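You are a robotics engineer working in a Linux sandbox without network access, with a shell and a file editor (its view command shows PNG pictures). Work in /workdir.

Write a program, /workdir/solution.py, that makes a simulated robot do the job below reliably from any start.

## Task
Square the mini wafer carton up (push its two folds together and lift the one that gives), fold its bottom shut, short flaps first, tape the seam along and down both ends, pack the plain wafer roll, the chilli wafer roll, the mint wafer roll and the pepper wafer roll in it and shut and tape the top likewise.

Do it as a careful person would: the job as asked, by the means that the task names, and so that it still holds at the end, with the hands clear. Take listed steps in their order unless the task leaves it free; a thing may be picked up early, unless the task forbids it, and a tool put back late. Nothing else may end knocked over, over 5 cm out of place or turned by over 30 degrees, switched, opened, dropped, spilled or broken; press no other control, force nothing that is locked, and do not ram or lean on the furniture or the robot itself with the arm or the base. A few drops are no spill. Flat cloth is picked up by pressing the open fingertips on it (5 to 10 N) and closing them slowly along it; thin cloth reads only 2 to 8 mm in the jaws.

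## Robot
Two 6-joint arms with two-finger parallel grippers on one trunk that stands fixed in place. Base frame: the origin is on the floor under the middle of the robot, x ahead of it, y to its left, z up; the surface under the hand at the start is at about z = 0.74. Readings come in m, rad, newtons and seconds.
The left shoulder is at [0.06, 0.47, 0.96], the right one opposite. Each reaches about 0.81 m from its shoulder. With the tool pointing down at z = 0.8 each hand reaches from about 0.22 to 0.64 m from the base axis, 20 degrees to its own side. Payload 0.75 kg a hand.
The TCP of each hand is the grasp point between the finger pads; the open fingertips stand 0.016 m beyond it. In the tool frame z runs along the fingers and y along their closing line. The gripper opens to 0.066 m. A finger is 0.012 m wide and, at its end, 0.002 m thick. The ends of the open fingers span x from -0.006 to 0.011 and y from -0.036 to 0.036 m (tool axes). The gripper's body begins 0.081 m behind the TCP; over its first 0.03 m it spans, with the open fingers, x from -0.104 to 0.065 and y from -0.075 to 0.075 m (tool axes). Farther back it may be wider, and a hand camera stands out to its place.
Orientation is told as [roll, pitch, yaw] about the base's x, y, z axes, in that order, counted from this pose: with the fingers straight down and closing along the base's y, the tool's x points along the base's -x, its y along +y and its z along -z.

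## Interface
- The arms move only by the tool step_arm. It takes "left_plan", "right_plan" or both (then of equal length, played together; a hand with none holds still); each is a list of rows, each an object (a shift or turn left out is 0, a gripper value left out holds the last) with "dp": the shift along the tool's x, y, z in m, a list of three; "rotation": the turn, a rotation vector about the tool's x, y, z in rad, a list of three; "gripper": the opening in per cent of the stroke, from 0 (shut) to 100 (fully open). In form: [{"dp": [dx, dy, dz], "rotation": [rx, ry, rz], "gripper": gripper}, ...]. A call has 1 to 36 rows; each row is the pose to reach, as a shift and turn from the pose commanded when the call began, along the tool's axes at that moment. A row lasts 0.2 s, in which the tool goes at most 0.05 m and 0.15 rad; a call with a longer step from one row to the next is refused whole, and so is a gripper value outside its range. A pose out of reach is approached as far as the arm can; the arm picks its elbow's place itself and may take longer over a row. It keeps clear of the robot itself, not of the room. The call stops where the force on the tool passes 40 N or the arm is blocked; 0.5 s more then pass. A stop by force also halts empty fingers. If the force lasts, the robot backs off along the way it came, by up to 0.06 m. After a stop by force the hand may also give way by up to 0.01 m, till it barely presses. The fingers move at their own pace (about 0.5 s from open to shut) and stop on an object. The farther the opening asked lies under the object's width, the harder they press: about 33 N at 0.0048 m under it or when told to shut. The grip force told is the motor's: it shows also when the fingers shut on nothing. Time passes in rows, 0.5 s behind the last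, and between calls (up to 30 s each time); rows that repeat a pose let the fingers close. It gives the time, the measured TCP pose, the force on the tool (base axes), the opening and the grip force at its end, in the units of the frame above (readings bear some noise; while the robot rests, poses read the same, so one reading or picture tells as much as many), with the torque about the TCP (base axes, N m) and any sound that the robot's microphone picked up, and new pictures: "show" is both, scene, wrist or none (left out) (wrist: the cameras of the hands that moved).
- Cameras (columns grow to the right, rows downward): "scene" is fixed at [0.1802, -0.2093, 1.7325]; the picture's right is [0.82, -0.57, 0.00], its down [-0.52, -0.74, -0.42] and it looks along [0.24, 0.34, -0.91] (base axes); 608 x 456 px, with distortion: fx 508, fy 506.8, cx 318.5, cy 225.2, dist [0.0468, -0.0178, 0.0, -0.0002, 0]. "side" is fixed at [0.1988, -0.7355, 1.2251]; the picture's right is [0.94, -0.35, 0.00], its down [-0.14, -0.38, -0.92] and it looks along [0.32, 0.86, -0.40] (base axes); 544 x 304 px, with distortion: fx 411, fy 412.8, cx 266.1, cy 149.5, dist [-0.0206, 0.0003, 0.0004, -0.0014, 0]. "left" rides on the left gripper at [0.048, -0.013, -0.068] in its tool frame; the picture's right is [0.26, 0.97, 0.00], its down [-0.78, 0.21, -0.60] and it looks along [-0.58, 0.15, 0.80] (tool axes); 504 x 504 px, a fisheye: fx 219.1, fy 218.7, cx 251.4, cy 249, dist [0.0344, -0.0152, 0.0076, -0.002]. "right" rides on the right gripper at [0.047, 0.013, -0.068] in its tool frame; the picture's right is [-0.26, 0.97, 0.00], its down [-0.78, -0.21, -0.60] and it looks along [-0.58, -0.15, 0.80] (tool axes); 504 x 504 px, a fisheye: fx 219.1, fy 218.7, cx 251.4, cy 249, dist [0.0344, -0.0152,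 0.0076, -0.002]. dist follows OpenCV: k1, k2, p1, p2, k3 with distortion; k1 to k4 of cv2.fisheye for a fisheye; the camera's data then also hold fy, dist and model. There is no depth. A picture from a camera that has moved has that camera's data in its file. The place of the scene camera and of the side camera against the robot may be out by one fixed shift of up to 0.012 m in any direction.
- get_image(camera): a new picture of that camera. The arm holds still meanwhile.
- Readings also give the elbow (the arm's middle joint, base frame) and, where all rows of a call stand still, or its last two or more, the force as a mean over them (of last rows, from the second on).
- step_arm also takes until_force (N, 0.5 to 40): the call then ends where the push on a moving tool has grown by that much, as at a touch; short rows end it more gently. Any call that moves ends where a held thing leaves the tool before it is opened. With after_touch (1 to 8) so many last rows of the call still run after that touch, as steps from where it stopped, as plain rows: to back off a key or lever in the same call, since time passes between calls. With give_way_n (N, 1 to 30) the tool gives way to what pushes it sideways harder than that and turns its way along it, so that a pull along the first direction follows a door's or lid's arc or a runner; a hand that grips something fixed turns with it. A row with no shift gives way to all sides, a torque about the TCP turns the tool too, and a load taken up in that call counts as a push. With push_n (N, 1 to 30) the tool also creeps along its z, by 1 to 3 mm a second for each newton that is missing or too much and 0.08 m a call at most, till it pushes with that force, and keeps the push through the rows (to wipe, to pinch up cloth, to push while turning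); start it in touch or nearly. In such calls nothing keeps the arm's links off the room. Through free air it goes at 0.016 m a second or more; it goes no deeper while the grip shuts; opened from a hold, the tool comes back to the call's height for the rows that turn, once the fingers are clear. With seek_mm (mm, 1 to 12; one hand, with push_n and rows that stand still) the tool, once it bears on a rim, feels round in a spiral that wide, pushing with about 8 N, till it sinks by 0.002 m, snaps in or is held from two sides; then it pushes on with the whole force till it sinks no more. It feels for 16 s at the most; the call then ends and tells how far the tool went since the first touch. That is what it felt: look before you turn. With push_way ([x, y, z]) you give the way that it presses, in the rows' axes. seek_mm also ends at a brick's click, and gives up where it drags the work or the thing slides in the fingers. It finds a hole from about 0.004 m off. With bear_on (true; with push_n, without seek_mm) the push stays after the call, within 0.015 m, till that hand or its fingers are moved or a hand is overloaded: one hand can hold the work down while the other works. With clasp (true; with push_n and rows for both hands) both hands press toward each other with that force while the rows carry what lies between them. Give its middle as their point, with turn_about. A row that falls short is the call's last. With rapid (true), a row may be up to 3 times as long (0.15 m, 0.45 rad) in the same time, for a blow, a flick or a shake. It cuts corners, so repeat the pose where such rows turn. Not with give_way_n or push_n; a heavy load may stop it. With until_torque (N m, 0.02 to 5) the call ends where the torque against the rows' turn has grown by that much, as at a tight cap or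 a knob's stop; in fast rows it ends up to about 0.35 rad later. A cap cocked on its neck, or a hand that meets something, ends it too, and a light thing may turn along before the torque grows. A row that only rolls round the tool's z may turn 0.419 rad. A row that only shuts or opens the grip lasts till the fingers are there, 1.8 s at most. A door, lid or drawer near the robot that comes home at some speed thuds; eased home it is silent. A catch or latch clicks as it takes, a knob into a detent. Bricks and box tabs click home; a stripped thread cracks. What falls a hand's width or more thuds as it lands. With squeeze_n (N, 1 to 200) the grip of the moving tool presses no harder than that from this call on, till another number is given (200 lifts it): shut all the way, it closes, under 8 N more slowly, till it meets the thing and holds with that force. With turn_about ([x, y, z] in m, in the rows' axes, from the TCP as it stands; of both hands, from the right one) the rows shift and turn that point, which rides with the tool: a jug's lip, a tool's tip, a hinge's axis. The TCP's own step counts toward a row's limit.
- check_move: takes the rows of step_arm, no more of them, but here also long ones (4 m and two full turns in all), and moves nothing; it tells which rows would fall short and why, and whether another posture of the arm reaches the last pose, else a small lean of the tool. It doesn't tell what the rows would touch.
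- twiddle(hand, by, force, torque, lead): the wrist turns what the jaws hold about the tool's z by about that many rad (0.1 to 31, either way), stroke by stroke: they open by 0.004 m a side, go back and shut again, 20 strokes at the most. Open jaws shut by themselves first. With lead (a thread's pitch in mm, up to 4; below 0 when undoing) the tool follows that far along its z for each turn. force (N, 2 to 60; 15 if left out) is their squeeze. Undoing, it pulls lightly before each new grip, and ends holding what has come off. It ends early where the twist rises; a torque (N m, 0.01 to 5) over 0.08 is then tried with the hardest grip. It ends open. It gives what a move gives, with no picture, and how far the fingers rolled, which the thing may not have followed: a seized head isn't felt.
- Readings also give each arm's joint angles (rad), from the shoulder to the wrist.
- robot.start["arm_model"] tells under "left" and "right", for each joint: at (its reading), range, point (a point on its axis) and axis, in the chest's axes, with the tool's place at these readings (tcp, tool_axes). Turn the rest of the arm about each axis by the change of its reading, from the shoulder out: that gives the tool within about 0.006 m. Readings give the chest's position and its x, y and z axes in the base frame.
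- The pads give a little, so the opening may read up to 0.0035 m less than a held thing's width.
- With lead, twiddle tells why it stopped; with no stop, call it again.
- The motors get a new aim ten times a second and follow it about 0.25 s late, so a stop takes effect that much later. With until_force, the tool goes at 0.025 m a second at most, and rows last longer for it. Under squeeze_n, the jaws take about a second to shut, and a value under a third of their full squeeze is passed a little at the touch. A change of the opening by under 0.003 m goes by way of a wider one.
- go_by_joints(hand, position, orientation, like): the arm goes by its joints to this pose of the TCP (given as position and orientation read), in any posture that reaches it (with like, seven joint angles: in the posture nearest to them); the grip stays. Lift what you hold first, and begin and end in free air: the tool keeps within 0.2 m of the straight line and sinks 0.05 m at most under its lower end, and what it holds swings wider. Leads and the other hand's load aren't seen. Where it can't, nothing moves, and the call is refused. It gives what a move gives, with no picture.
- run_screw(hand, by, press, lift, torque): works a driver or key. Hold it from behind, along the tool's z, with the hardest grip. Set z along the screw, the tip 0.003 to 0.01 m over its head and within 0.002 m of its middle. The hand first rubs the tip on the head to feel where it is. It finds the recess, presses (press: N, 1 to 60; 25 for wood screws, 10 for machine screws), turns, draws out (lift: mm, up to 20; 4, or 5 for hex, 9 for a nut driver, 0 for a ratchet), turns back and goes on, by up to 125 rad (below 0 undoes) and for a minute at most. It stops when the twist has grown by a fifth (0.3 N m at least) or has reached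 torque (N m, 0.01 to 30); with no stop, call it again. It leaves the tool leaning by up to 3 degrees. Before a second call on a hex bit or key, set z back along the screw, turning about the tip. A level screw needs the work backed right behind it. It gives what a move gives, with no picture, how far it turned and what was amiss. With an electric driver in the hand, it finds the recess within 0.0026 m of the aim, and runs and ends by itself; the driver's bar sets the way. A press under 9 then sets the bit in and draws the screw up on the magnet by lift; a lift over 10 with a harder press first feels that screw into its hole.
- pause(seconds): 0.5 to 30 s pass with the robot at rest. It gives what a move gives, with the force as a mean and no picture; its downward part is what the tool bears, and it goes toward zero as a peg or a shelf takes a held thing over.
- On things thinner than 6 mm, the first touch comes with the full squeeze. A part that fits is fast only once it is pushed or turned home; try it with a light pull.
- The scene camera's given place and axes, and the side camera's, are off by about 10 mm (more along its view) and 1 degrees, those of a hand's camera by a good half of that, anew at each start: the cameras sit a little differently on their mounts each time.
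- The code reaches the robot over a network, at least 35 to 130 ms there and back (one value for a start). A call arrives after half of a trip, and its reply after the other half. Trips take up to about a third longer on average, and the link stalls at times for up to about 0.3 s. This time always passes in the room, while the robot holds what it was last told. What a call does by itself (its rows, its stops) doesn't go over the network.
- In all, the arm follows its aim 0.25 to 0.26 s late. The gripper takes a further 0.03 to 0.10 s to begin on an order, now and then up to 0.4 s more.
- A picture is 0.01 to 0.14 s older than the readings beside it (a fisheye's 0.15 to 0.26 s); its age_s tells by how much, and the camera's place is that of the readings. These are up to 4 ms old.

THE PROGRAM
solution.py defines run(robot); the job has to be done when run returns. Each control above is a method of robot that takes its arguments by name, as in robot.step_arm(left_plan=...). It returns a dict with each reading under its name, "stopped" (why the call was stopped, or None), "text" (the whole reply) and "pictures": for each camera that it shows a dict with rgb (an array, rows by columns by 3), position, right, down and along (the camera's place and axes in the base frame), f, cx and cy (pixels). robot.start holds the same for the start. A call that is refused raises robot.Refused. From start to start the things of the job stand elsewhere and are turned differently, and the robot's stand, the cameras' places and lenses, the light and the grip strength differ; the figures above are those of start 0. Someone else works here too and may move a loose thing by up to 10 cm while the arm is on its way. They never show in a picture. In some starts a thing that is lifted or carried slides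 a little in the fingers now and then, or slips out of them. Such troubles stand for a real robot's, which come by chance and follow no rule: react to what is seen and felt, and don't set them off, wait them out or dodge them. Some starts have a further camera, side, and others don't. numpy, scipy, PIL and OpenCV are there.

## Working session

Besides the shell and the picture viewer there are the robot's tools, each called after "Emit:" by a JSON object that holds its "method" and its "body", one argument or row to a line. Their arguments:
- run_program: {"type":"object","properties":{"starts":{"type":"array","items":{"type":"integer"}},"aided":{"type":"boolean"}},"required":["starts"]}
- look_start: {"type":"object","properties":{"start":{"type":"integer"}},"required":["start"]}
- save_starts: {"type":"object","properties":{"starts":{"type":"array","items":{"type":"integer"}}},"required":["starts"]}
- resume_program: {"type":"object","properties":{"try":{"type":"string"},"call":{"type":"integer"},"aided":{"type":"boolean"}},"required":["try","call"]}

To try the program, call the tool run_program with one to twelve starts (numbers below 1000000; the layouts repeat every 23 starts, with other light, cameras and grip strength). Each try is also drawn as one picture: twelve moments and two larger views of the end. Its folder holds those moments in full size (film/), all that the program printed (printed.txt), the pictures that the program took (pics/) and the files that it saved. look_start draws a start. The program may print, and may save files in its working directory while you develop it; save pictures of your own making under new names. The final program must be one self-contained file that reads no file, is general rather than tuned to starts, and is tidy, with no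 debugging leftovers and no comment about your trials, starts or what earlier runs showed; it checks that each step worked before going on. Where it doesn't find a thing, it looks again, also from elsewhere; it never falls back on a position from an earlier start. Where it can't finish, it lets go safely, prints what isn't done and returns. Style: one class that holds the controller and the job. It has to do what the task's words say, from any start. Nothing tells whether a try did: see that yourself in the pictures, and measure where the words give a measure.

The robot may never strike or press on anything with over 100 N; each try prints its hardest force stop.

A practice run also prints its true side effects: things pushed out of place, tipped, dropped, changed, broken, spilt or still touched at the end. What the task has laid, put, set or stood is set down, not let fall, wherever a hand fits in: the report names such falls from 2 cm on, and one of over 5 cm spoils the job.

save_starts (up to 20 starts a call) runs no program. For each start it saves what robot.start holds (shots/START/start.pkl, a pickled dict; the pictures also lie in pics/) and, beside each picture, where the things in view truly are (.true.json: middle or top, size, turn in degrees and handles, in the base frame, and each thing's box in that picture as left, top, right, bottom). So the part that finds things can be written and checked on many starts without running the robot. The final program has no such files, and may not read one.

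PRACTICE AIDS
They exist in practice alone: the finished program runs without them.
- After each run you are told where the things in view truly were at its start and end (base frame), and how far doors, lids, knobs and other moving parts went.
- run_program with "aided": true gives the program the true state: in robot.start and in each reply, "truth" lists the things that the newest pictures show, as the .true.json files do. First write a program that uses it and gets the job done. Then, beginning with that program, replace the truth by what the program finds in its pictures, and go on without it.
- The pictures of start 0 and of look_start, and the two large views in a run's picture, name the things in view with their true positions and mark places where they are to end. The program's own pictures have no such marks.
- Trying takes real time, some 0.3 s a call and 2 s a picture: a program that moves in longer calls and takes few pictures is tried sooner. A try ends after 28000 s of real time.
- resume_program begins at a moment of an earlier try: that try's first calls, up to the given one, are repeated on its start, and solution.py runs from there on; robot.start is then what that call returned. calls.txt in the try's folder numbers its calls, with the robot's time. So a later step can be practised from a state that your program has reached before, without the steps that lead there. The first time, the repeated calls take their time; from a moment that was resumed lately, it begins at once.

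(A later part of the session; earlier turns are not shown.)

```bash
cd /workdir; cat src/0_head.py src/1_motion.py
```

```text
"""Square up the mini wafer carton, shut and tape its bottom, pack four rolls, shut and tape its top.

Lengths are in metres, forces in newtons, joint angles in radians and all other angles in degrees.
A pose is (position, axes); a row of a motion is (position, axes, jaw gap or None).
"""
import math

import cv2
import numpy as np
from scipy import sparse
from scipy.spatial.transform import Rotation

X, Y, Z = np.eye(3)
HANDS = ('left', 'right')
SIDE = {'left': 1, 'right': -1}
TABLE = 0.74

# The arms; the left one mirrors the right one.
SHOULDER = np.array([0.06, -0.47, 0.96])
MIRROR = np.diag([1.0, -1.0, 1.0])
TOOL_DOWN = np.diag([-1.0, 1.0, -1.0])
UPPER_ARM, FOREARM, HAND, ELBOW_BEND = 0.3059, 0.3, 0.1997, 0.1974
JOINT_LOW = np.array([-3.054, -1.815, 0.035, -3.054, -1.832, -3.054])
JOINT_HIGH = np.array([3.054, 1.221, 3.106, 3.054, 2.199, 3.054])
JOINT_STIFFNESS = np.array([150.0, 230.0, 220.0, 55.0, 75.0, 10.0])
STROKE, TIP = 0.066, 0.016
HAND_HULL = np.array(
    [(0, y, TIP) for y in (-0.035, 0, 0.035)] + [(x, y, -0.035) for x in (-0.012, 0.012) for y in (-0.048, 0.048)]
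    + [(x, y, z) for x in (-0.028, 0.028) for y in (-0.075, -0.03, 0.03, 0.075) for z in (-0.081, -0.111)]
    + [(x, y, z) for x in (-0.104, -0.065) for y in (-0.022, 0.022) for z in (-0.096, -0.13)]
    + [(0.065, y, -0.066) for y in (-0.025, 0.025)]
    + [(x, y, -0.2) for x in (-0.035, 0.035) for y in (-0.035, 0.035)])
CALIBRATION_POSTURES = np.array([
    (-0.07, 0.44, 1.82, 1.02, 1.16, -1.89), (1.33, -0.23, 2.15, -0.96, 0.85, -2.74),
    (1.52, 0.97, 0.56, -0.65, 1.82, -0.33), (1.36, -0.01, 2.26, -1.29, 0.82, 0.33),
    (0.84, 1.03, 0.50, 0.61, 1.59, 1.85), (-0.01, 0.05, 2.11, 1.01, 1.28, 2.09),
    (0.85, 0.20, 1.45, 0.30, 1.15, 0.60)])

# The carton: inner length and width, flap length, the card's thickness, and the hinges' heights over its middle.
LENGTH, WIDTH, FLAP, CARD = 0.24, 0.145, 0.073, 0.0036
LONG_HINGE, SHORT_HINGE = 0.041, 0.037
END = LENGTH / 2 + CARD
RIM = 0.002
FLAPS = ('near', 'far', 'left', 'right')
CLOSING_SITE = (0.366, -0.05)
ROLLS, ROLL_RADIUS = ('plain', 'chilli', 'mint', 'pepper'), 0.025

# Colours: the range of hue, and the saturations at which a pixel begins to count and counts in full.
COLOURS = {'card': (24, 100, 0.12, 0.26), 'red': (-30, 24, 0.14, 0.3), 'label': (26, 48, 0.45, 0.6),
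           'plain': (50, 95, 0.55, 0.8), 'chilli': (-15, 24, 0.5, 0.9),
           'mint': (110, 175, 0.25, 0.55), 'pepper': (190, 260, 0.22, 0.45)}


def sin(angle):
    return math.sin(math.radians(angle))


def cos(angle):
    return math.cos(math.radians(angle))


def unit(vector):
    return np.asarray(vector, float) / np.linalg.norm(vector)


def heading(angle):
    return np.array([cos(angle), sin(angle), 0.0])


def rotation(vector):
    return Rotation.from_rotvec(vector).as_matrix()


def rotation_vector(matrix):
    return Rotation.from_matrix(matrix).as_rotvec()


def turn(axis, angle):
    return rotation(unit(axis) * math.radians(angle))


def about_y(radians):
    c, s = math.cos(radians), math.sin(radians)
    return np.array([[c, 0, s], [0, 1, 0], [-s, 0, c]])


def about_z(radians):
    c, s = math.cos(radians), math.sin(radians)
    return np.array([[c, -s, 0], [s, c, 0], [0, 0, 1]])


def frame(along, x):
    """Tool axes with the fingers pointing `along` and the tool's x as near to `x` as can be."""
    along = unit(along)
    x = unit(x - along * (x @ along))
    return np.column_stack([x, np.cross(along, x), along])


def tip_at(point, axes, gap=None):
    return point - axes[:, 2] * TIP, axes, gap


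def between(start, end, count):
    """`count` evenly spaced poses after `start`, the last one at `end`."""
    swing = rotation_vector(end[1] @ start[1].T)
    return [(start[0] + (end[0] - start[0]) * k / count, rotation(swing * k / count) @ start[1])
            for k in range(1, count + 1)]


def distance(a, b):
    """The shift (m) and the turn (rad) between two poses."""
    return np.linalg.norm(a[0] - b[0]), np.linalg.norm(rotation_vector(a[1] @ b[1].T))


def forward(hand, q):
    elbow = SHOULDER + about_z(q[0]) @ about_y(q[1] + ELBOW_BEND)[:, 2] * UPPER_ARM
    forearm = about_z(q[0]) @ about_y(q[1] + q[2])
    axes = forearm @ about_z(q[3]) @ about_y(q[4]) @ about_z(q[5])
    position = elbow + forearm[:, 2] * FOREARM + axes[:, 2] * HAND
    return (MIRROR @ position, MIRROR @ axes @ MIRROR) if hand == 'left' else (position, axes)


def inverse(hand, pose, near=None):
    """The joint angles for a pose (those nearest to `near`, if given), or None beyond the arm's length."""
    position, axes = (MIRROR @ pose[0], MIRROR @ pose[1] @ MIRROR) if hand == 'left' else pose[:2]
    wrist = position - axes[:, 2] * HAND - SHOULDER
    bend = (wrist @ wrist - UPPER_ARM ** 2 - FOREARM ** 2) / (2 * UPPER_ARM * FOREARM)
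    if abs(bend) > 1:
        return None
    elbow, waist = math.acos(bend), math.atan2(wrist[1], wrist[0])
    shoulder = (math.atan2(math.hypot(wrist[0], wrist[1]), wrist[2])
                - math.atan2(FOREARM * math.sin(elbow), UPPER_ARM + FOREARM * bend))
    rest = (about_z(waist) @ about_y(shoulder + elbow)).T @ axes
    q = np.array([waist, shoulder - ELBOW_BEND, elbow + ELBOW_BEND, math.atan2(rest[1, 2], rest[0, 2]),
                  math.acos(np.clip(rest[2, 2], -1, 1)), math.atan2(rest[2, 1], -rest[2, 0])])
    if near is None:
        return q
    options = np.array([q, q * [1, 1, 1, 1, -1, 1] + [0, 0, 0, math.pi, 0, math.pi]])
    options = near + (options - near + math.pi) % math.tau - math.pi
    return options[np.abs(options - near).sum(axis=1).argmin()]


def jacobian(hand, q):
    position, axes = forward(hand, q)
    columns = []
    for nudge in np.eye(6) * 1e-5:
        moved, turned = forward(hand, q + nudge)
        spin = turned @ axes.T
        columns.append([*(moved - position), spin[2, 1], spin[0, 2], spin[1, 0]])
    return np.array(columns).T / 1e-5


def joint_lag(q, way):
    """How far the soft joints come to rest behind their command, having last moved `way` (-1 to 1)."""
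    lever = UPPER_ARM * math.sin(q[1] + ELBOW_BEND) + 0.6 * FOREARM * math.sin(q[1] + q[2]) + 0.01
    rising = np.array([3.2, 1.2 - 14 * lever, 3.4, 3.0, 3.5, 3.3])
    falling = np.array([-2.9, -15 - 82 * lever, -13.6, -3.0, -3.7, -3.3])
    return (rising + falling + way * (rising - falling)) / 2000


def ramp(values, low, high):
    return np.clip((values - low) / (high - low), 0, 1)


def slab(centre, *half_edges):
    """The corners of a block."""
    corners = np.array([centre], float)
    for edge in half_edges:
        corners = np.vstack([corners + edge, corners - edge])
    return corners


def disc(centre, first, second, half_height):
    """Points round both rims of a cylinder."""
    angles = np.linspace(0, math.tau, 24, endpoint=False)[:, None]
    rim = centre + np.cos(angles) * first + np.sin(angles) * second
    return np.vstack([rim + half_height, rim - half_height])


# The tape gun in its own frame: handle, roll, hub and the tape's run to the roller.
GUN_PARTS = [(slab((X + Y) * 0.001, X * 0.065, Y * 0.0105, Z * 0.015), 'red'),
             (disc(np.array([0.125, 0.0275, 0]), X * 0.054, Y * 0.054, Z * 0.025), 'card'),
             (disc(np.array([0.125, 0.0275, 0.025]), X * 0.0355, Y * 0.0355, Z * 0.001), 'red'),
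             (slab(np.array([0.198, 0.003, 0]), np.array([0.024, -0.046, 0]), Z * 0.025), 'card')]
ROLLER, ROLLER_RADIUS, GUN_GRASP, GUN_WEIGHT = np.array([0.23, -0.03, 0]), 0.015, 0.04, 3.4


class CartonJob:
    """The arms' controller, the vision and the job. A step that fails raises RuntimeError."""

    def __init__(self, robot):
        self.robot = robot
        self.reply = robot.start
        self.offset = {hand: np.zeros(6) for hand in HANDS}
        self.sent, self.aim, self.joints, self.way, self.push, self.anchored = {}, {}, {}, {}, {}, {}
        self.told_mount = {}
        for hand in HANDS:
            self.take_over(hand)
            position, axes = self.read_pose(hand)
            place, view = self.told_camera(robot.start['pictures'][hand])
            self.told_mount[hand] = axes.T @ (place - position), axes.T @ view
        self.mount = dict(self.told_mount)
        self.white = {}
        self.load = {hand: np.zeros((0, 3)) for hand in HANDS}
        self.sounds = ''
        self.leaflet_foot = 0.62
        self.box = None
        self.gun = self.gun_place = self.held = None
        self.rolls = {}

    # ------------------------------------------------------------------ moving the arms

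    def read_pose(self, hand):
        axes = Rotation.from_euler('xyz', self.reply[hand + '_orientation']).as_matrix() @ TOOL_DOWN
        return np.array(self.reply[hand + '_position']), axes

    def read_joints(self, hand):
        return np.delete(np.array(self.reply[hand + '_joint angles']), 2)

    def pose(self, hand):
        """Where the tool truly is."""
        return forward(hand, self.read_joints(hand) + self.offset[hand])

    def gap(self, hand):
        return self.reply[hand + '_finger_gap']

    def take_over(self, hand):
        """Go on from where the arm stands; its command is unknown until it next goes by its joints."""
        self.sent[hand], self.aim[hand] = self.read_pose(hand), self.pose(hand)
        self.joints[hand] = self.read_joints(hand)
        self.way[hand], self.push[hand], self.anchored[hand] = np.zeros(6), np.zeros(3), False

    def solve(self, hand, pose, near=None, margin=0.0):
        """The joint readings that truly put the tool at a pose, or None if it is out of reach."""
        q = inverse(hand, pose, None if near is None else near + self.offset[hand])
        if q is None:
            return None
        q = q - self.offset[hand]
        return q if min((q - JOINT_LOW).min(), (JOINT_HIGH - q).min()) >= margin else None

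    def call(self, control, **arguments):
        try:
            self.reply = getattr(self.robot, control)(**arguments)
        except self.robot.Refused as refusal:
            raise RuntimeError(f'the robot refused a move ({refusal})') from refusal
        self.sounds += ' '.join(line for line in self.reply['text'].split('\n') if 'heard' in line)

    def commands(self, hand, track, push, rise):
        """For each row: the command that makes up for the joints' lag and adds the push, and the arm's state."""
        q, way, rows = self.joints[hand], self.way[hand], []
        for k, row in enumerate(track):
            goal = self.solve(hand, row, q)
            if goal is None or np.abs(goal - q).max() > 0.8:
                raise RuntimeError(f'the {hand} arm does not reach {np.round(row[0], 3)}')
            way, q = np.clip(way + (goal - q) / 0.002, -1, 1), goal
            force = self.push[hand] + (push - self.push[hand]) * min(1, (k + 1) / rise)
            give = jacobian(hand, q)[:3].T @ force / JOINT_STIFFNESS if force.any() else 0
            rows.append((forward(hand, q + joint_lag(q, way) + give), row[:2], q, way, row[2]))
        return rows

    def play(self, tracks, push=None, rise=None, hold=1, **options):
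        """Run one list of rows for each hand. `push` (a force for each hand) builds up over `rise` rows and stays."""
        count = max(map(len, tracks.values()))
        push = {hand: np.array((push or {}).get(hand, self.push[hand]), float) for hand in tracks}
        plans = {hand: self.commands(hand, track + track[-1:] * (count + hold - len(track)), push[hand], rise or count)
                 for hand, track in tracks.items()}
        rows, last = [], dict(self.sent)
        for k in range(count + hold):
            spans = np.array([distance(last[hand], plan[k][0]) for hand, plan in plans.items()])
            pieces = max(1, math.ceil((spans / (0.049, 0.147)).max()))
            lines = {hand: between(last[hand], plan[k][0], pieces) for hand, plan in plans.items()}
            rows += [{hand: (lines[hand][j], *plans[hand][k][1:]) for hand in plans} for j in range(pieces)]
            last = {hand: plan[k][0] for hand, plan in plans.items()}
        self.push.update(push)
        for first in range(0, len(rows), 36):
            chunk, arguments = rows[first:first + 36], dict(options)
            for hand in plans:
                position, axes = self.sent[hand]
                arguments[hand + '_plan'] = [
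                    {'dp': (axes.T @ (command[0] - position)).tolist(),
                     'rotation': rotation_vector(axes.T @ command[1]).tolist(),
                     **({} if gap is None else {'gripper': float(np.clip(100 * gap / STROKE, 0, 100))})}
                    for command, *_, gap in (row[hand] for row in chunk)]
            self.call('step_arm', **arguments)
            for hand in plans:
                self.sent[hand], self.aim[hand], self.joints[hand], self.way[hand] = chunk[-1][hand][:4]
            if self.reply['stopped']:
                for hand in plans:
                    self.take_over(hand)
                raise RuntimeError(self.reply['stopped'])

    def move(self, goals, speed=0.025, spin=0.1, rows=1, **options):
        """Straight lines through one row, or a list of rows, for each hand; `speed` and `spin` are per row."""
        goals = {hand: goal if isinstance(goal, list) else [goal] for hand, goal in goals.items()}
        tracks, last = {hand: [] for hand in goals}, dict(self.aim)
        for k in range(max(map(len, goals.values()))):
            leg = {hand: goal[min(k, len(goal) - 1)] for hand, goal in goals.items()}
            spans = np.array([distance(last[hand], row) for hand, row in leg.items()])
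            count = max(rows, math.ceil((spans / (speed, spin)).max() - 1e-6))
            for hand, row in leg.items():
                tracks[hand] += [(*pose, row[2]) for pose in between(last[hand], row, count)]
            last = leg
        self.play(tracks, **options)

    def shift(self, shifts, **options):
        self.move({hand: (self.aim[hand][0] + by, self.aim[hand][1], None) for hand, by in shifts.items()}, **options)

    def sweep(self, row_at, keys, rows, hands=HANDS, **options):
        """Follow `row_at(hand, *key)` while the key glides through `keys`, in `rows` rows from each to the next."""
        keys = np.array(keys, float)
        steps = [a + (b - a) * k / rows for a, b in zip(keys, keys[1:]) for k in range(1, rows + 1)]
        self.play({hand: [row_at(hand, *key) for key in [keys[0]] + steps] for hand in hands}, **options)

    def grip(self, hand, gap, **options):
        self.play({hand: [(*self.aim[hand], gap)]}, hold=3, **options)

    def press(self, push, rows=4):
        self.play({hand: [(*self.aim[hand], None)] * rows for hand in push}, push=push, hold=2)

    def release(self, shifts, **options):
        self.shift(shifts, push=dict.fromkeys(shifts, np.zeros(3)), rise=1, **options)

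    def clearance(self, hand, pose):
        """How far a hand and its load keep from the table's things, the deck, the leaflet and the other hand."""
        points = pose[0] + np.vstack([HAND_HULL, self.load[hand]]) @ pose[1].T
        x, _, z = points.T
        other = self.aim['left' if hand == 'right' else 'right']
        room = [z - 0.8, np.maximum(x - 0.165, z - 0.835), (self.leaflet_foot - x) * sin(60) + (z - TABLE) * cos(60),
                np.linalg.norm(points - other[0] + other[1][:, 2] * 0.08, axis=1) - 0.11]
        if self.box is not None:
            centre, axes = self.box_frame(self.box)
            corners = (np.vstack(self.box_slabs(self.box)) - centre) @ axes
            local = (points - centre) @ axes
            room.append(np.maximum(corners.min(axis=0) - local, local - corners.max(axis=0)).max(axis=1))
        return np.array([part.min() for part in room])

    def route(self, hand, goal):
        """Joint postures that lead to the goal's through free air."""
        start = self.joints[hand]

        def room(q):
            return self.clearance(hand, forward(hand, q + self.offset[hand]))

        def free(a, b):
            needed = np.minimum(0.025, np.minimum(room(a), room(b)) - 0.003)
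            shares = np.linspace(0, 1, 3 + int(np.abs(b - a).max() / 0.05))[1:-1]
            return all((room(a + (b - a) * share) >= needed).all() for share in shares)

        def raised(q, height):
            position, axes = forward(hand, q + self.offset[hand])
            lifted = self.solve(hand, (position + Z * height, axes), q, 0.02)
            return q - [0, 2 * height, 0, 0, 0, 0] if lifted is None else lifted

        rest = self.solve(hand, self.rest_pose(hand))
        detours = [[]] + [[raised(start, a), raised(goal, b)][(a == 0):2 - (b == 0)] for a, b in (
            (0, 0.05), (0.05, 0), (0.05, 0.05), (0, 0.11), (0.11, 0), (0.11, 0.11), (0.18, 0.18))]
        detours += [[rest], [raised(start, 0.08), rest, raised(goal, 0.08)], [raised(start, 0.2), rest, raised(goal, 0.2)]]
        for detour in detours:
            stops = [start, *detour, goal]
            if all(free(a, b) for a, b in zip(stops, stops[1:])):
                return stops
        raise RuntimeError(f'the {hand} arm finds no free way')

    def travel(self, goals, hold=1):
        """Go through free air to a row for each hand."""
        tracks = {}
        for hand, row in goals.items():
            goal = self.solve(hand, row)
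            if goal is None:
                raise RuntimeError(f'the {hand} arm does not reach {np.round(row[0], 3)}')
            stops, tracks[hand] = self.route(hand, goal), []
            for a, b in zip(stops, stops[1:]):
                shift, swing = distance(forward(hand, a), forward(hand, b))
                count = math.ceil(max(shift / 0.04, swing / 0.13, np.abs(b - a).max() / 0.17, 1))
                tracks[hand] += [(*forward(hand, a + (b - a) * k / count + self.offset[hand]), row[2])
                                 for k in range(1, count + 1)]
        self.play(tracks, push={hand: self.push[hand] * bool(len(self.load[hand])) for hand in goals}, hold=hold)
        for hand in goals:
            if not self.anchored[hand]:
                q = self.joints[hand]
                position, axes = self.sent[hand] = forward(hand, q + joint_lag(q, self.way[hand]))
                self.call('go_by_joints', hand=hand, position=position.tolist(), like=np.insert(q, 2, 0).tolist(),
                          orientation=Rotation.from_matrix(axes @ TOOL_DOWN).as_euler('xyz').tolist())
                self.anchored[hand] = not self.reply['stopped']

    @staticmethod
    def rest_pose(hand, gap=None):
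        return np.array([0.3, SIDE[hand] * 0.42, 1.05]), TOOL_DOWN, gap
```

```bash
cd /workdir; cat src/2_vision.py src/3_find.py
```

```text
    # ------------------------------------------------------------------ cameras and calibration

    @staticmethod
    def told_camera(picture):
        axes = np.column_stack([picture['right'], picture['down'], picture['along']])
        return np.array(picture['position']), Rotation.from_matrix(axes).as_matrix()

    def snap(self, hand):
        """A picture from a hand's camera, with the joint readings at which it was taken."""
        picture = self.robot.get_image(camera=hand)['pictures'][hand]
        place, view = self.told_camera(picture)
        axes = view @ self.told_mount[hand][1].T
        q = inverse(hand, (place - axes @ self.told_mount[hand][0], axes), self.read_joints(hand))
        return {**picture, 'hand': hand, 'q': self.read_joints(hand) if q is None else q}

    def camera(self, shot):
        """Where the camera of a shot truly was."""
        hand = shot['hand']
        position, axes = forward(hand, shot['q'] + self.offset[hand])
        return position + axes @ self.mount[hand][0], axes @ self.mount[hand][1]

    def pixels(self, shot, points):
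        place, view = self.camera(shot)
        x, y, z = np.moveaxis((points - place) @ view, -1, 0)
        radius = np.hypot(x, y) + 1e-9
        angle = np.arctan2(radius, z)
        bent = angle * np.polyval([*shot['dist'][::-1], 1], angle ** 2)
        scale = np.where(angle < 1.3, bent, 9) / radius
        return ((shot['f'] * x * scale + shot['cx']).astype(np.float32),
                (shot['fy'] * y * scale + shot['cy']).astype(np.float32))

    def sample(self, shot, points):
        """The colours that a shot shows at a grid of points."""
        return cv2.remap(np.ascontiguousarray(shot['rgb']), *self.pixels(shot, points), cv2.INTER_LINEAR)

    @staticmethod
    def grid(origin, across, down, width, height):
        columns, rows = np.meshgrid(np.arange(width), np.arange(height))
        return origin + columns[..., None] * across + rows[..., None] * down

    def features(self, shot, plane):
        """Marks in a shot that is flattened onto a plane: their spots, descriptors, places and rays."""
        grey = cv2.cvtColor(self.sample(shot, self.grid(*plane)), cv2.COLOR_RGB2GRAY)
        block = np.ones((9, 9), np.uint8)
        lit = cv2.erode((cv2.morphologyEx(grey, cv2.MORPH_CLOSE, block) > 60).astype(np.uint8), block)
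        sift = cv2.SIFT_create(contrastThreshold=0.03)
        marks = list({mark.pt: mark for mark in sift.detect(grey, lit) if mark.size < 14}.values())
        if len(marks) < 10:
            return None
        for mark in marks:
            mark.angle = 0
        marks, codes = sift.compute(grey, marks)
        spots = np.array([mark.pt for mark in marks]) - 0.25
        places = plane[0] + spots @ np.array(plane[1:3])
        place, view = self.camera(shot)
        rays = (places - place) @ view
        return spots, np.sqrt(codes / (codes.sum(axis=1, keepdims=True) + 1)), places, \
            rays / np.linalg.norm(rays, axis=1, keepdims=True)

    @staticmethod
    def matches(a, b):
        likeness = a[1] @ b[1].T * (np.linalg.norm(a[0][:, None] - b[0], axis=2) < 80)
        first, second = np.arange(len(likeness)), likeness.argmax(axis=1)
        best, mutual = likeness[first, second], likeness.argmax(axis=0)[second] == first
        likeness[first, second] = 0
        good = mutual & (best > 0.88) & (1 - best < 0.6 * (1 - likeness.max(axis=1)))
        if good.sum() < 10:
            return []
        first, second = first[good], second[good]
        agree = cv2.findHomography(a[0][first], b[0][second], cv2.RANSAC, 3.0)[1].ravel() > 0
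        return list(zip(first[agree], second[agree])) if agree.sum() >= 10 else []

    def landmarks(self, shots):
        """Marks on the table and the leaflet that three or more shots show: (shot, landmark, ray) and places."""
        slope = X * cos(60) + Z * sin(60)
        planes = [(np.array([0.68, 0.42, 0.75]), -Y / 1000, -X / 1000, 880, 520),
                  (np.array([0.67, 0.35, TABLE]) + slope * 0.34, -Y / 1000, -slope / 1000, 700, 380)]
        sightings, places = [], []
        for plane in planes:
            found = {k: marks for k, shot in enumerate(shots) if (marks := self.features(shot, plane))}
            groups = {}
            for m in found:
                for n in (n for n in found if n < m):
                    for i, j in self.matches(found[m], found[n]):
                        group = groups.get((m, i), frozenset([(m, i)])) | groups.get((n, j), frozenset([(n, j)]))
                        groups.update(dict.fromkeys(group, group))
            for group in set(groups.values()):
                if len(group) >= 3 and len({k for k, _ in group}) == len(group):
                    sightings += [(k, len(places), *found[k][3][i]) for k, i in group]
                    places.append(np.median([found[k][2][i] for k, i in group], axis=0))
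        return np.array(sightings), np.array(places)

    def adjust(self, shots, sightings, places):
        """Fit the joints' offsets and the cameras' mounts to the sightings. Gives their errors and the places."""
        seen_in, landmark, rays = sightings[:, 0].astype(int), sightings[:, 1].astype(int), sightings[:, 2:]
        spread = np.array(([0.02] * 3 + [0.05] * 3 + [0.004] * 3 + [0.008] * 3) * 2
                          + ([0.0004] * 3 + [0.001] * 3) * len(shots))
        state = np.zeros(len(spread))

        def blocks(values, columns, count):
            return sparse.bsr_matrix((values, columns, np.arange(len(values) + 1)),
                                     shape=(3 * len(values), values.shape[2] * count)).tocsr()

        def adopt():
            for hand, values in zip(HANDS, state[:24].reshape(2, 12)):
                self.offset[hand] = values[:6].copy()
                self.mount[hand] = self.told_mount[hand][0] + values[6:9], rotation(values[9:]) @ self.told_mount[hand][1]

        for tolerance in (0.1, 0.05, 0.02, 0.01, 0.005, 0.003, 0.003, 0.003, 0.003):
            adopt()
            chain = np.hstack([np.zeros((6 * len(shots), 24)), np.eye(6 * len(shots))])
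            eyes, views = [], []
            for k, (shot, jitter) in enumerate(zip(shots, state[24:].reshape(-1, 6))):
                hand, (place, view) = shot['hand'], self.camera(shot)
                q = shot['q'] + self.offset[hand]
                (position, axes), joints = forward(hand, q), jacobian(hand, q)
                joints[:3] += np.cross(joints[3:].T, place - position).T
                column = 12 * HANDS.index(hand)
                chain[6 * k:6 * k + 6, column:column + 12] = np.hstack([joints, np.kron(np.eye(2), axes)])
                eyes.append(place + jitter[:3])
                views.append(rotation(jitter[3:]) @ view)
            seen = np.einsum('nij,nj->ni', np.array(views)[seen_in], rays)
            toward = places[landmark] - np.array(eyes)[seen_in]
            reach = np.linalg.norm(toward, axis=1, keepdims=True)
            toward /= reach
            errors = np.linalg.norm(toward - seen, axis=1)
            weight = 500 / np.sqrt(1 + (errors / tolerance) ** 2)[:, None, None]
            by_place = weight * (np.eye(3) - toward[:, :, None] * toward[:, None, :]) / reach[:, :, None]
            by_camera = np.concatenate([-by_place, weight * np.cross(np.eye(3), seen[:, None])], axis=2)
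            miss = (weight[:, 0] * (toward - seen)).ravel()
            cameras, points = blocks(by_camera, seen_in, len(shots)), blocks(by_place, landmark, len(places))
            firmness = np.tile(np.eye(3) * 400, (len(places), 1, 1))
            np.add.at(firmness, landmark, np.einsum('nki,nkj->nij', by_place, by_place))
            slack = blocks(np.linalg.inv(firmness), np.arange(len(places)), len(places))
            link = cameras.T @ points
            normal = chain.T @ (cameras.T @ cameras - link @ slack @ link.T).toarray() @ chain
            slope = chain.T @ (cameras.T @ miss - link @ (slack @ (points.T @ miss)))
            step = -np.linalg.solve(normal + np.diag(spread ** -2), slope + state / spread ** 2)
            state += step
            places = places - (slack @ (points.T @ miss + link.T @ (chain @ step))).reshape(-1, 3)
        adopt()
        return errors, places

    def calibrate(self):
        """Learn how far the joints' readings and the cameras' told places are off, from views of the table."""
        shots = []
        self.travel({hand: self.rest_pose(hand, STROKE) for hand in HANDS})
        for hand in HANDS:
            for posture in CALIBRATION_POSTURES:
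                self.travel({hand: (*forward(hand, posture), None)})
                shots.append(self.snap(hand))
            self.travel({hand: self.rest_pose(hand)})
            table = np.vstack([self.sample(shot, self.grid(np.array([0.2, -0.4, TABLE]), X / 100, Y / 100, 42, 80))
                               for shot in shots if shot['hand'] == hand]).reshape(-1, 3)
            tints = -np.diff(np.log(table[table.min(axis=1) > 70] + 8.0), axis=1)
            white = np.zeros(2)
            for width in (0.25, 0.15, 0.08):
                white = np.median(tints[np.linalg.norm(tints - white, axis=1) < width], axis=0)
            self.white[hand] = white
        sightings, places = self.landmarks(shots)
        if len(sightings) < 400:
            raise RuntimeError('too few landmarks to calibrate on')
        errors, places = self.adjust(shots, sightings, places)
        for hand in HANDS:
            self.aim[hand] = forward(hand, self.joints[hand] + self.offset[hand])
        agreeing = np.bincount(sightings[errors < 0.006, 0].astype(int), minlength=len(shots))
        if (errors < 0.006).mean() < 0.85 or (agreeing.reshape(2, -1) >= 15).sum(axis=1).min() < 5:
            raise RuntimeError('the calibration views disagree')
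        leaflet = places[(places[:, 0] > 0.6) & (places[:, 2] > 0.81) & (np.abs(places[:, 1]) < 0.2)]
        if len(leaflet) > 20:
            self.leaflet_foot = np.percentile(leaflet[:, 0] - (leaflet[:, 2] - TABLE) * cos(60) / sin(60), 15)
        return shots

    def look(self, hands, target, reach=0.28, lean=35, bearing=0):
        """Pictures of a spot from each hand's own side, turned round the spot by `bearing`."""
        goals = {}
        for hand in hands:
            for more, out in ((0, 0), (8, 0), (8, 0.04), (16, 0.04), (-15, 0), (24, 0.08), (-30, 0), (30, 0.15)):
                away = heading(SIDE[hand] * (105 + bearing)) * sin(lean + more) + Z * cos(lean + more)
                axes = frame(-away, -X)
                goals[hand] = target + away * (reach + out) - axes @ self.mount[hand][0], axes, STROKE
                if self.solve(hand, goals[hand], margin=0.1) is not None \
                        and self.clearance(hand, goals[hand])[[0, 1, 2, -1]].min() > 0.02:
                    break
        self.travel(goals)
        return [self.snap(hand) for hand in hands]


    # ------------------------------------------------------------------ finding the things

    @staticmethod
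    def box_frame(box):
        """The carton's middle and its axes: along it, from its near to its far wall, and toward its lower flaps."""
        along = heading(box['yaw'])
        across = turn(along, box['roll']) @ Z
        height = box['z'] if box['roll'] else TABLE + CARD + WIDTH / 2 * sin(box['shear'])
        return np.array([box['x'], box['y'], height]), np.column_stack([along, across, np.cross(along, across)])

    def box_walls(self, box):
        """For each wall: its middle, the way along it and the way out of the carton."""
        centre, axes = self.box_frame(box)
        along, slant = axes[:, 0], axes[:, 1] * sin(box['shear']) - axes[:, 0] * cos(box['shear'])
        walls = {}
        for name, reach, edge in (('near', -slant * WIDTH, along), ('far', slant * WIDTH, along),
                                  ('left', along * LENGTH, slant), ('right', -along * LENGTH, slant)):
            out = unit(reach - edge * (reach @ edge))
            walls[name] = centre + (reach + out * CARD) / 2, edge, out
        return walls

    def box_slabs(self, box):
        down, slabs = self.box_frame(box)[1][:, 2], []
        for name, (middle, edge, out) in self.box_walls(box).items():
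            half, hinge = (WIDTH / 2, SHORT_HINGE) if name in HANDS else (LENGTH / 2, LONG_HINGE)
            slabs.append(slab(middle, edge * half, out * CARD / 2, down * hinge))
            for way, angle in ((-down, box[name]), (down, box['lower'])):
                flap = way * cos(angle) - out * sin(angle)
                slabs.append(slab(middle + way * hinge + flap * FLAP / 2, edge * (half - 0.003), flap * FLAP / 2,
                                  np.cross(edge, flap) * CARD / 2))
        return slabs

    @staticmethod
    def gun_frame(gun):
        """The middle of the gun's handle and its axes: toward the nose, toward the roll and along the roll's axle."""
        axes = turn(Z, gun['yaw']) @ turn(Y, gun['pitch']) @ turn(X, gun['roll'])
        return np.array([gun['x'], gun['y'], gun['z']]), axes

    def gun_parts(self, gun):
        origin, axes = self.gun_frame(gun)
        return [(origin + part @ axes.T, colour) for part, colour in GUN_PARTS]

    def tints(self, shot, points):
        """Hue and saturation at a grid of points, and where the picture is light enough to tell them."""
        rgb = self.sample(shot, points)
        red, yellow = np.moveaxis(-np.diff(np.log(rgb + 8.0), axis=-1) - self.white[shot['hand']], -1, 0)
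        lit = cv2.erode((rgb.max(axis=-1) > 52).astype(np.uint8), np.ones((3, 3), np.uint8))
        return np.degrees(np.arctan2(yellow, red)), np.hypot(red, yellow), lit

    def shares(self, shot, points, colours):
        """How much of each colour a grid of points shows, and where no other thing is in the way."""
        hue, saturation, lit = self.tints(shot, points)
        shares = []
        for colour in colours:
            low, high, pale, full = COLOURS[colour]
            shares.append(((hue - low) % 360 < high - low) * ramp(saturation, pale, full))
        shares = np.stack(shares, axis=-1).astype(np.float32)
        foreign = ((saturation > 0.3) & (shares.max(axis=-1) == 0)).astype(np.uint8)
        return shares, lit * (1 - cv2.dilate(foreign, np.ones((3, 3), np.uint8))).astype(np.float32)

    def fit(self, shots, parts_of, guess, spread, sizes=(60, 120, 240)):
        """Fit a model's outline to the shots. `parts_of(state)` lists convex parts with their colours, and `spread`
        tells how far the free entries of the state may be off. Gives the state and the share of the outline that fits."""
        state, names = dict(guess), list(spread)
        prior = np.array([spread[name] for name in names])
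        colours = sorted({colour for _, colour in parts_of(state)})

        def corners(candidate):
            return np.vstack([part for part, _ in parts_of(candidate)])

        def smooth(image):
            return cv2.GaussianBlur(image, (0, 0), 1.6).reshape(*image.shape[:2], -1)

        def drawn(candidate, place, axes, focal, size):
            canvas = np.zeros((3 * size, 3 * size, 3), np.uint8)
            for part, colour in sorted(parts_of(candidate), key=lambda p: -np.linalg.norm(p[0].mean(axis=0) - place)):
                local = (part - place) @ axes
                spots = (local[:, :2] / np.maximum(local[:, 2:], 0.03) * focal + size / 2) * 3 + 1
                cv2.fillConvexPoly(canvas, cv2.convexHull(np.round(spots * 16).astype(np.int32)),
                                   (np.eye(3)[colours.index(colour)] * 255).tolist(), shift=4)
            small = cv2.resize(canvas, (size, size), interpolation=cv2.INTER_AREA)
            return smooth(small[..., :len(colours)].astype(np.float32) / 255)

        for size in sizes:
            points = corners(state)
            centre = (points.max(axis=0) + points.min(axis=0)) / 2
            radius = np.linalg.norm(points - centre, axis=1).max() * (1.1 + 20 / size)
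            nudges = [2 * radius / size / np.abs(corners({**state, name: state[name] + 1e-4}) - points).max() * 1e-4
                      for name in names]
            views = []
            for shot in shots:
                place = self.camera(shot)[0]
                axes, focal = frame(centre - place, X), size / 2 * np.linalg.norm(centre - place) / radius
                fine = 480 // size
                step = axes[:, :2].T / focal / fine
                rays = self.grid(place + axes[:, 2] - step.sum(axis=0) * (240 + (fine - 1) / 2), *step, 480, 480)
                shares, known = self.shares(shot, rays, colours)
                shares, known = (cv2.resize(image, (size, size), interpolation=cv2.INTER_AREA)
                                 for image in (shares * known[..., None], known))
                known = smooth(known)
                views.append(((place, axes, focal, size), smooth(shares) / (known + 1e-3), ramp(known, 0.6, 0.95)))
            for _ in range(6):
                normal = np.diag(np.append(prior, 0.5) ** -2)
                slope = np.append([guess[name] - state[name] for name in names] / prior ** 2, 0)
                fitting = shown = 1e-9
                for view, seen, known in views:
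                    model = drawn(state, *view)
                    band = (model > 0.03) & (model < 0.97)
                    miss, edge = (seen - model)[band], (model * (1 - model))[band]
                    columns = [((drawn({**state, name: state[name] + nudge}, *view)
                                 - drawn({**state, name: state[name] - nudge}, *view)) / (2 * nudge))[band]
                               for name, nudge in zip(names, nudges)] + [edge]
                    weight = (known * (0.02 + smooth(seen * (1 - seen))))[band] / (1 + (miss / 0.35) ** 2)
                    columns = np.array(columns)
                    normal += columns * weight @ columns.T * 20
                    slope += columns @ (weight * miss) * 20
                    edge = edge * np.broadcast_to(known, band.shape)[band] * (edge > 0.2)
                    fitting, shown = fitting + edge @ (np.abs(miss) < 0.3), shown + edge.sum()
                steps = np.linalg.solve(normal, slope)[:-1] / nudges
                for name, nudge, change in zip(names, nudges, np.clip(steps, -3, 3)):
                    state[name] += change * nudge
                if np.abs(steps).max() < 0.1:
                    break
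        return state, fitting / shown

    def patch(self, shots, colour, size, near, radius):
        """The middle and heading of the patch of a colour that best fits `size` on the level of `near`, or None."""
        count = int(radius * 1000)
        points = self.grid(near - (X + Y) * radius, X * 0.002, Y * 0.002, count, count)
        found, seen = 0, 1e-6
        for shot in shots:
            toward = self.camera(shot)[0] - points
            weight = self.tints(shot, points)[2] * (toward[..., 2] / np.linalg.norm(toward, axis=-1)) ** 8
            found, seen = found + self.shares(shot, points, [colour])[0][..., 0] * weight, seen + weight
        mask = cv2.medianBlur((found / seen > 0.5).astype(np.uint8), 3)
        pieces = cv2.findContours(mask, cv2.RETR_EXTERNAL, cv2.CHAIN_APPROX_SIMPLE)[0]
        pieces = sorted((piece for piece in pieces if cv2.contourArea(piece) > 20), key=cv2.contourArea, reverse=True)
        best, least = None, 0.03
        for group in pieces[:6]:
            for piece in pieces:
                joined = np.vstack([group, piece])
                if (np.sort(cv2.minAreaRect(joined)[1])[::-1] * 0.002 < np.array(size) + 0.015).all():
                    group = joined
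            middle, sides, angle = cv2.minAreaRect(group)
            misfit = np.linalg.norm(np.sort(sides)[::-1] * 0.002 - size)
            if misfit < least:
                least = misfit
                best = points[0, 0] + np.append(middle, 0) * 0.002, (angle + 90 * (sides[1] > sides[0])) % 180
        return best

    def box_parts(self, box):
        return [(corners, 'card') for corners in self.box_slabs(box)]

    def fit_box(self, shots, guesses):
        """The carton as it fits the shots from one of the guesses, or from beside them; None if nothing fits."""
        best, most = None, 0.62
        for shift in [0 * X] + [heading(angle) * 0.07 for angle in range(0, 360, 60)]:
            for guess in guesses:
                spread = {'x': 0.05, 'y': 0.05, 'yaw': 15}
                if guess['lower'] == 0 and guess['shear'] > 10:
                    spread['shear'] = 15
                if guess['roll']:
                    spread.update(dict.fromkeys(FLAPS, 15))
                guess = {**guess, 'x': guess['x'] + shift[0], 'y': guess['y'] + shift[1]}
                box, fitting = self.fit(shots, self.box_parts, guess, spread)
                if fitting > most:
                    best, most = box, fitting
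            if most > 0.75:
                break
        return best

    def find_box(self, *changes, hands=HANDS):
        """Look at the carton, which may have undergone any one of the `changes`."""
        guesses = [{**self.box, **change} for change in changes or [{}]]
        self.box = guesses[0]
        for bearing, reach in ((0, 0.34), (25, 0.38), (-25, 0.38)):
            box = self.fit_box(self.look(hands, self.box_frame(self.box)[0], reach, 35, bearing), guesses)
            if box:
                self.box = box
                return
        raise RuntimeError('the carton is not to be made out')

    def approach_box(self, row_of, hands=HANDS):
        """Bring the hands to `row_of(hand)` by the carton, and see from there that it has not been moved."""
        for _ in range(3):
            self.travel({hand: row_of(hand) for hand in hands})
            box, fitting = self.fit([self.snap(hand) for hand in hands], self.box_parts, self.box,
                                    {'x': 0.02, 'y': 0.02, 'yaw': 5})
            moved = np.abs(np.vstack(self.box_slabs(box)) - np.vstack(self.box_slabs(self.box))).max()
            self.note('approach', moved, fitting)
            if moved < 0.012 and fitting > 0.6:
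                return
            self.find_box()
        raise RuntimeError('the carton does not stay in its place')

    def fit_gun(self, shots, near, radius):
        """The gun as it lies on the table, or None."""
        hub = self.patch(shots, 'red', (0.074, 0.074), np.array([*near[:2], TABLE + 0.055]), radius)
        handle = hub and self.patch(shots, 'red', (0.132, 0.035), hub[0] - Z * 0.025, 0.21)
        if not handle:
            return None
        x, y, _ = handle[0]
        yaw = math.degrees(math.atan2(hub[0][1] - y, hub[0][0] - x)) - 12.6
        gun, fitting = self.fit(shots, self.gun_parts, dict(x=x, y=y, z=TABLE + 0.029, yaw=yaw, pitch=0, roll=0),
                                {'x': 0.02, 'y': 0.02, 'yaw': 8})
        return gun if fitting > 0.45 else None

    def fit_roll(self, shots, name, near, radius):
        return self.patch(shots, name, (0.102, 0.052), np.array([*near[:2], TABLE + ROLL_RADIUS]), radius)

    def search(self, hand, name, finder, near, shots=()):
        """What `finder(shots)` finds in the given shots or, failing that, in new ones from round a spot."""
        found = shots and finder(shots)
        for shift, reach in ((0 * X, 0.25), (X * 0.08, 0.33), (-X * 0.08, 0.33), (X * 0.17, 0.33), (-X * 0.15, 0.33)):
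            found = found or finder(self.look([hand], near + shift, reach, 10))
        if not found:
            raise RuntimeError(f'the {name} is nowhere to be seen')
        return found

    def survey(self, shots):
        """Find the flat carton, the gun and the rolls."""
        middle, right, left = (np.array([0.42, y, TABLE + 0.012]) for y in (0, -0.36, 0.3))
        label, yaw = self.search('right', 'carton', lambda s: self.patch(s, 'label', (0.235, 0.07), middle, 0.33),
                                 middle, shots)
        x, y, _ = label + heading(yaw) * WIDTH / 2
        self.box = dict(x=x, y=y, z=TABLE, yaw=yaw, roll=0, shear=2, lower=0, **dict.fromkeys(FLAPS, 0))
        self.gun = self.search('right', 'tape gun', lambda s: self.fit_gun(s, right, 0.3), right, shots)
        self.gun_place = dict(self.gun)
        for name in ROLLS:
            self.rolls[name] = self.search('left', f'{name} roll', lambda s: self.fit_roll(s, name, left, 0.3), left, shots)
        self.find_box()

    def room(self, points):
        """How far points keep from the rolls and the gun on the table."""
        bars = [(middle - heading(yaw) * 0.033, middle + heading(yaw) * 0.033, 0.029, 0.05)
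                for middle, yaw in self.rolls.values()]
        origin, axes = self.gun_frame(self.gun)
        bars += [(origin + axes[:, :2] @ a, origin + axes[:, :2] @ b, radius, height) for a, b, radius, height in (
            ((-0.058, 0), (0.07, 0), 0.013, 0.046), ((0.124, 0.028), (0.126, 0.028), 0.054, 0.058),
            ((0.17, 0), (0.229, -0.031), 0.02, 0.056))]
        least = np.inf
        for start, end, radius, height in bars:
            offsets, run = (points - start)[:, :2], (end - start)[:2]
            aside = np.linalg.norm(offsets - np.outer(np.clip(offsets @ run / (run @ run), 0, 1), run), axis=1)
            least = min(least, np.maximum(aside - radius, points[:, 2] - TABLE - height).min())
        return least
```

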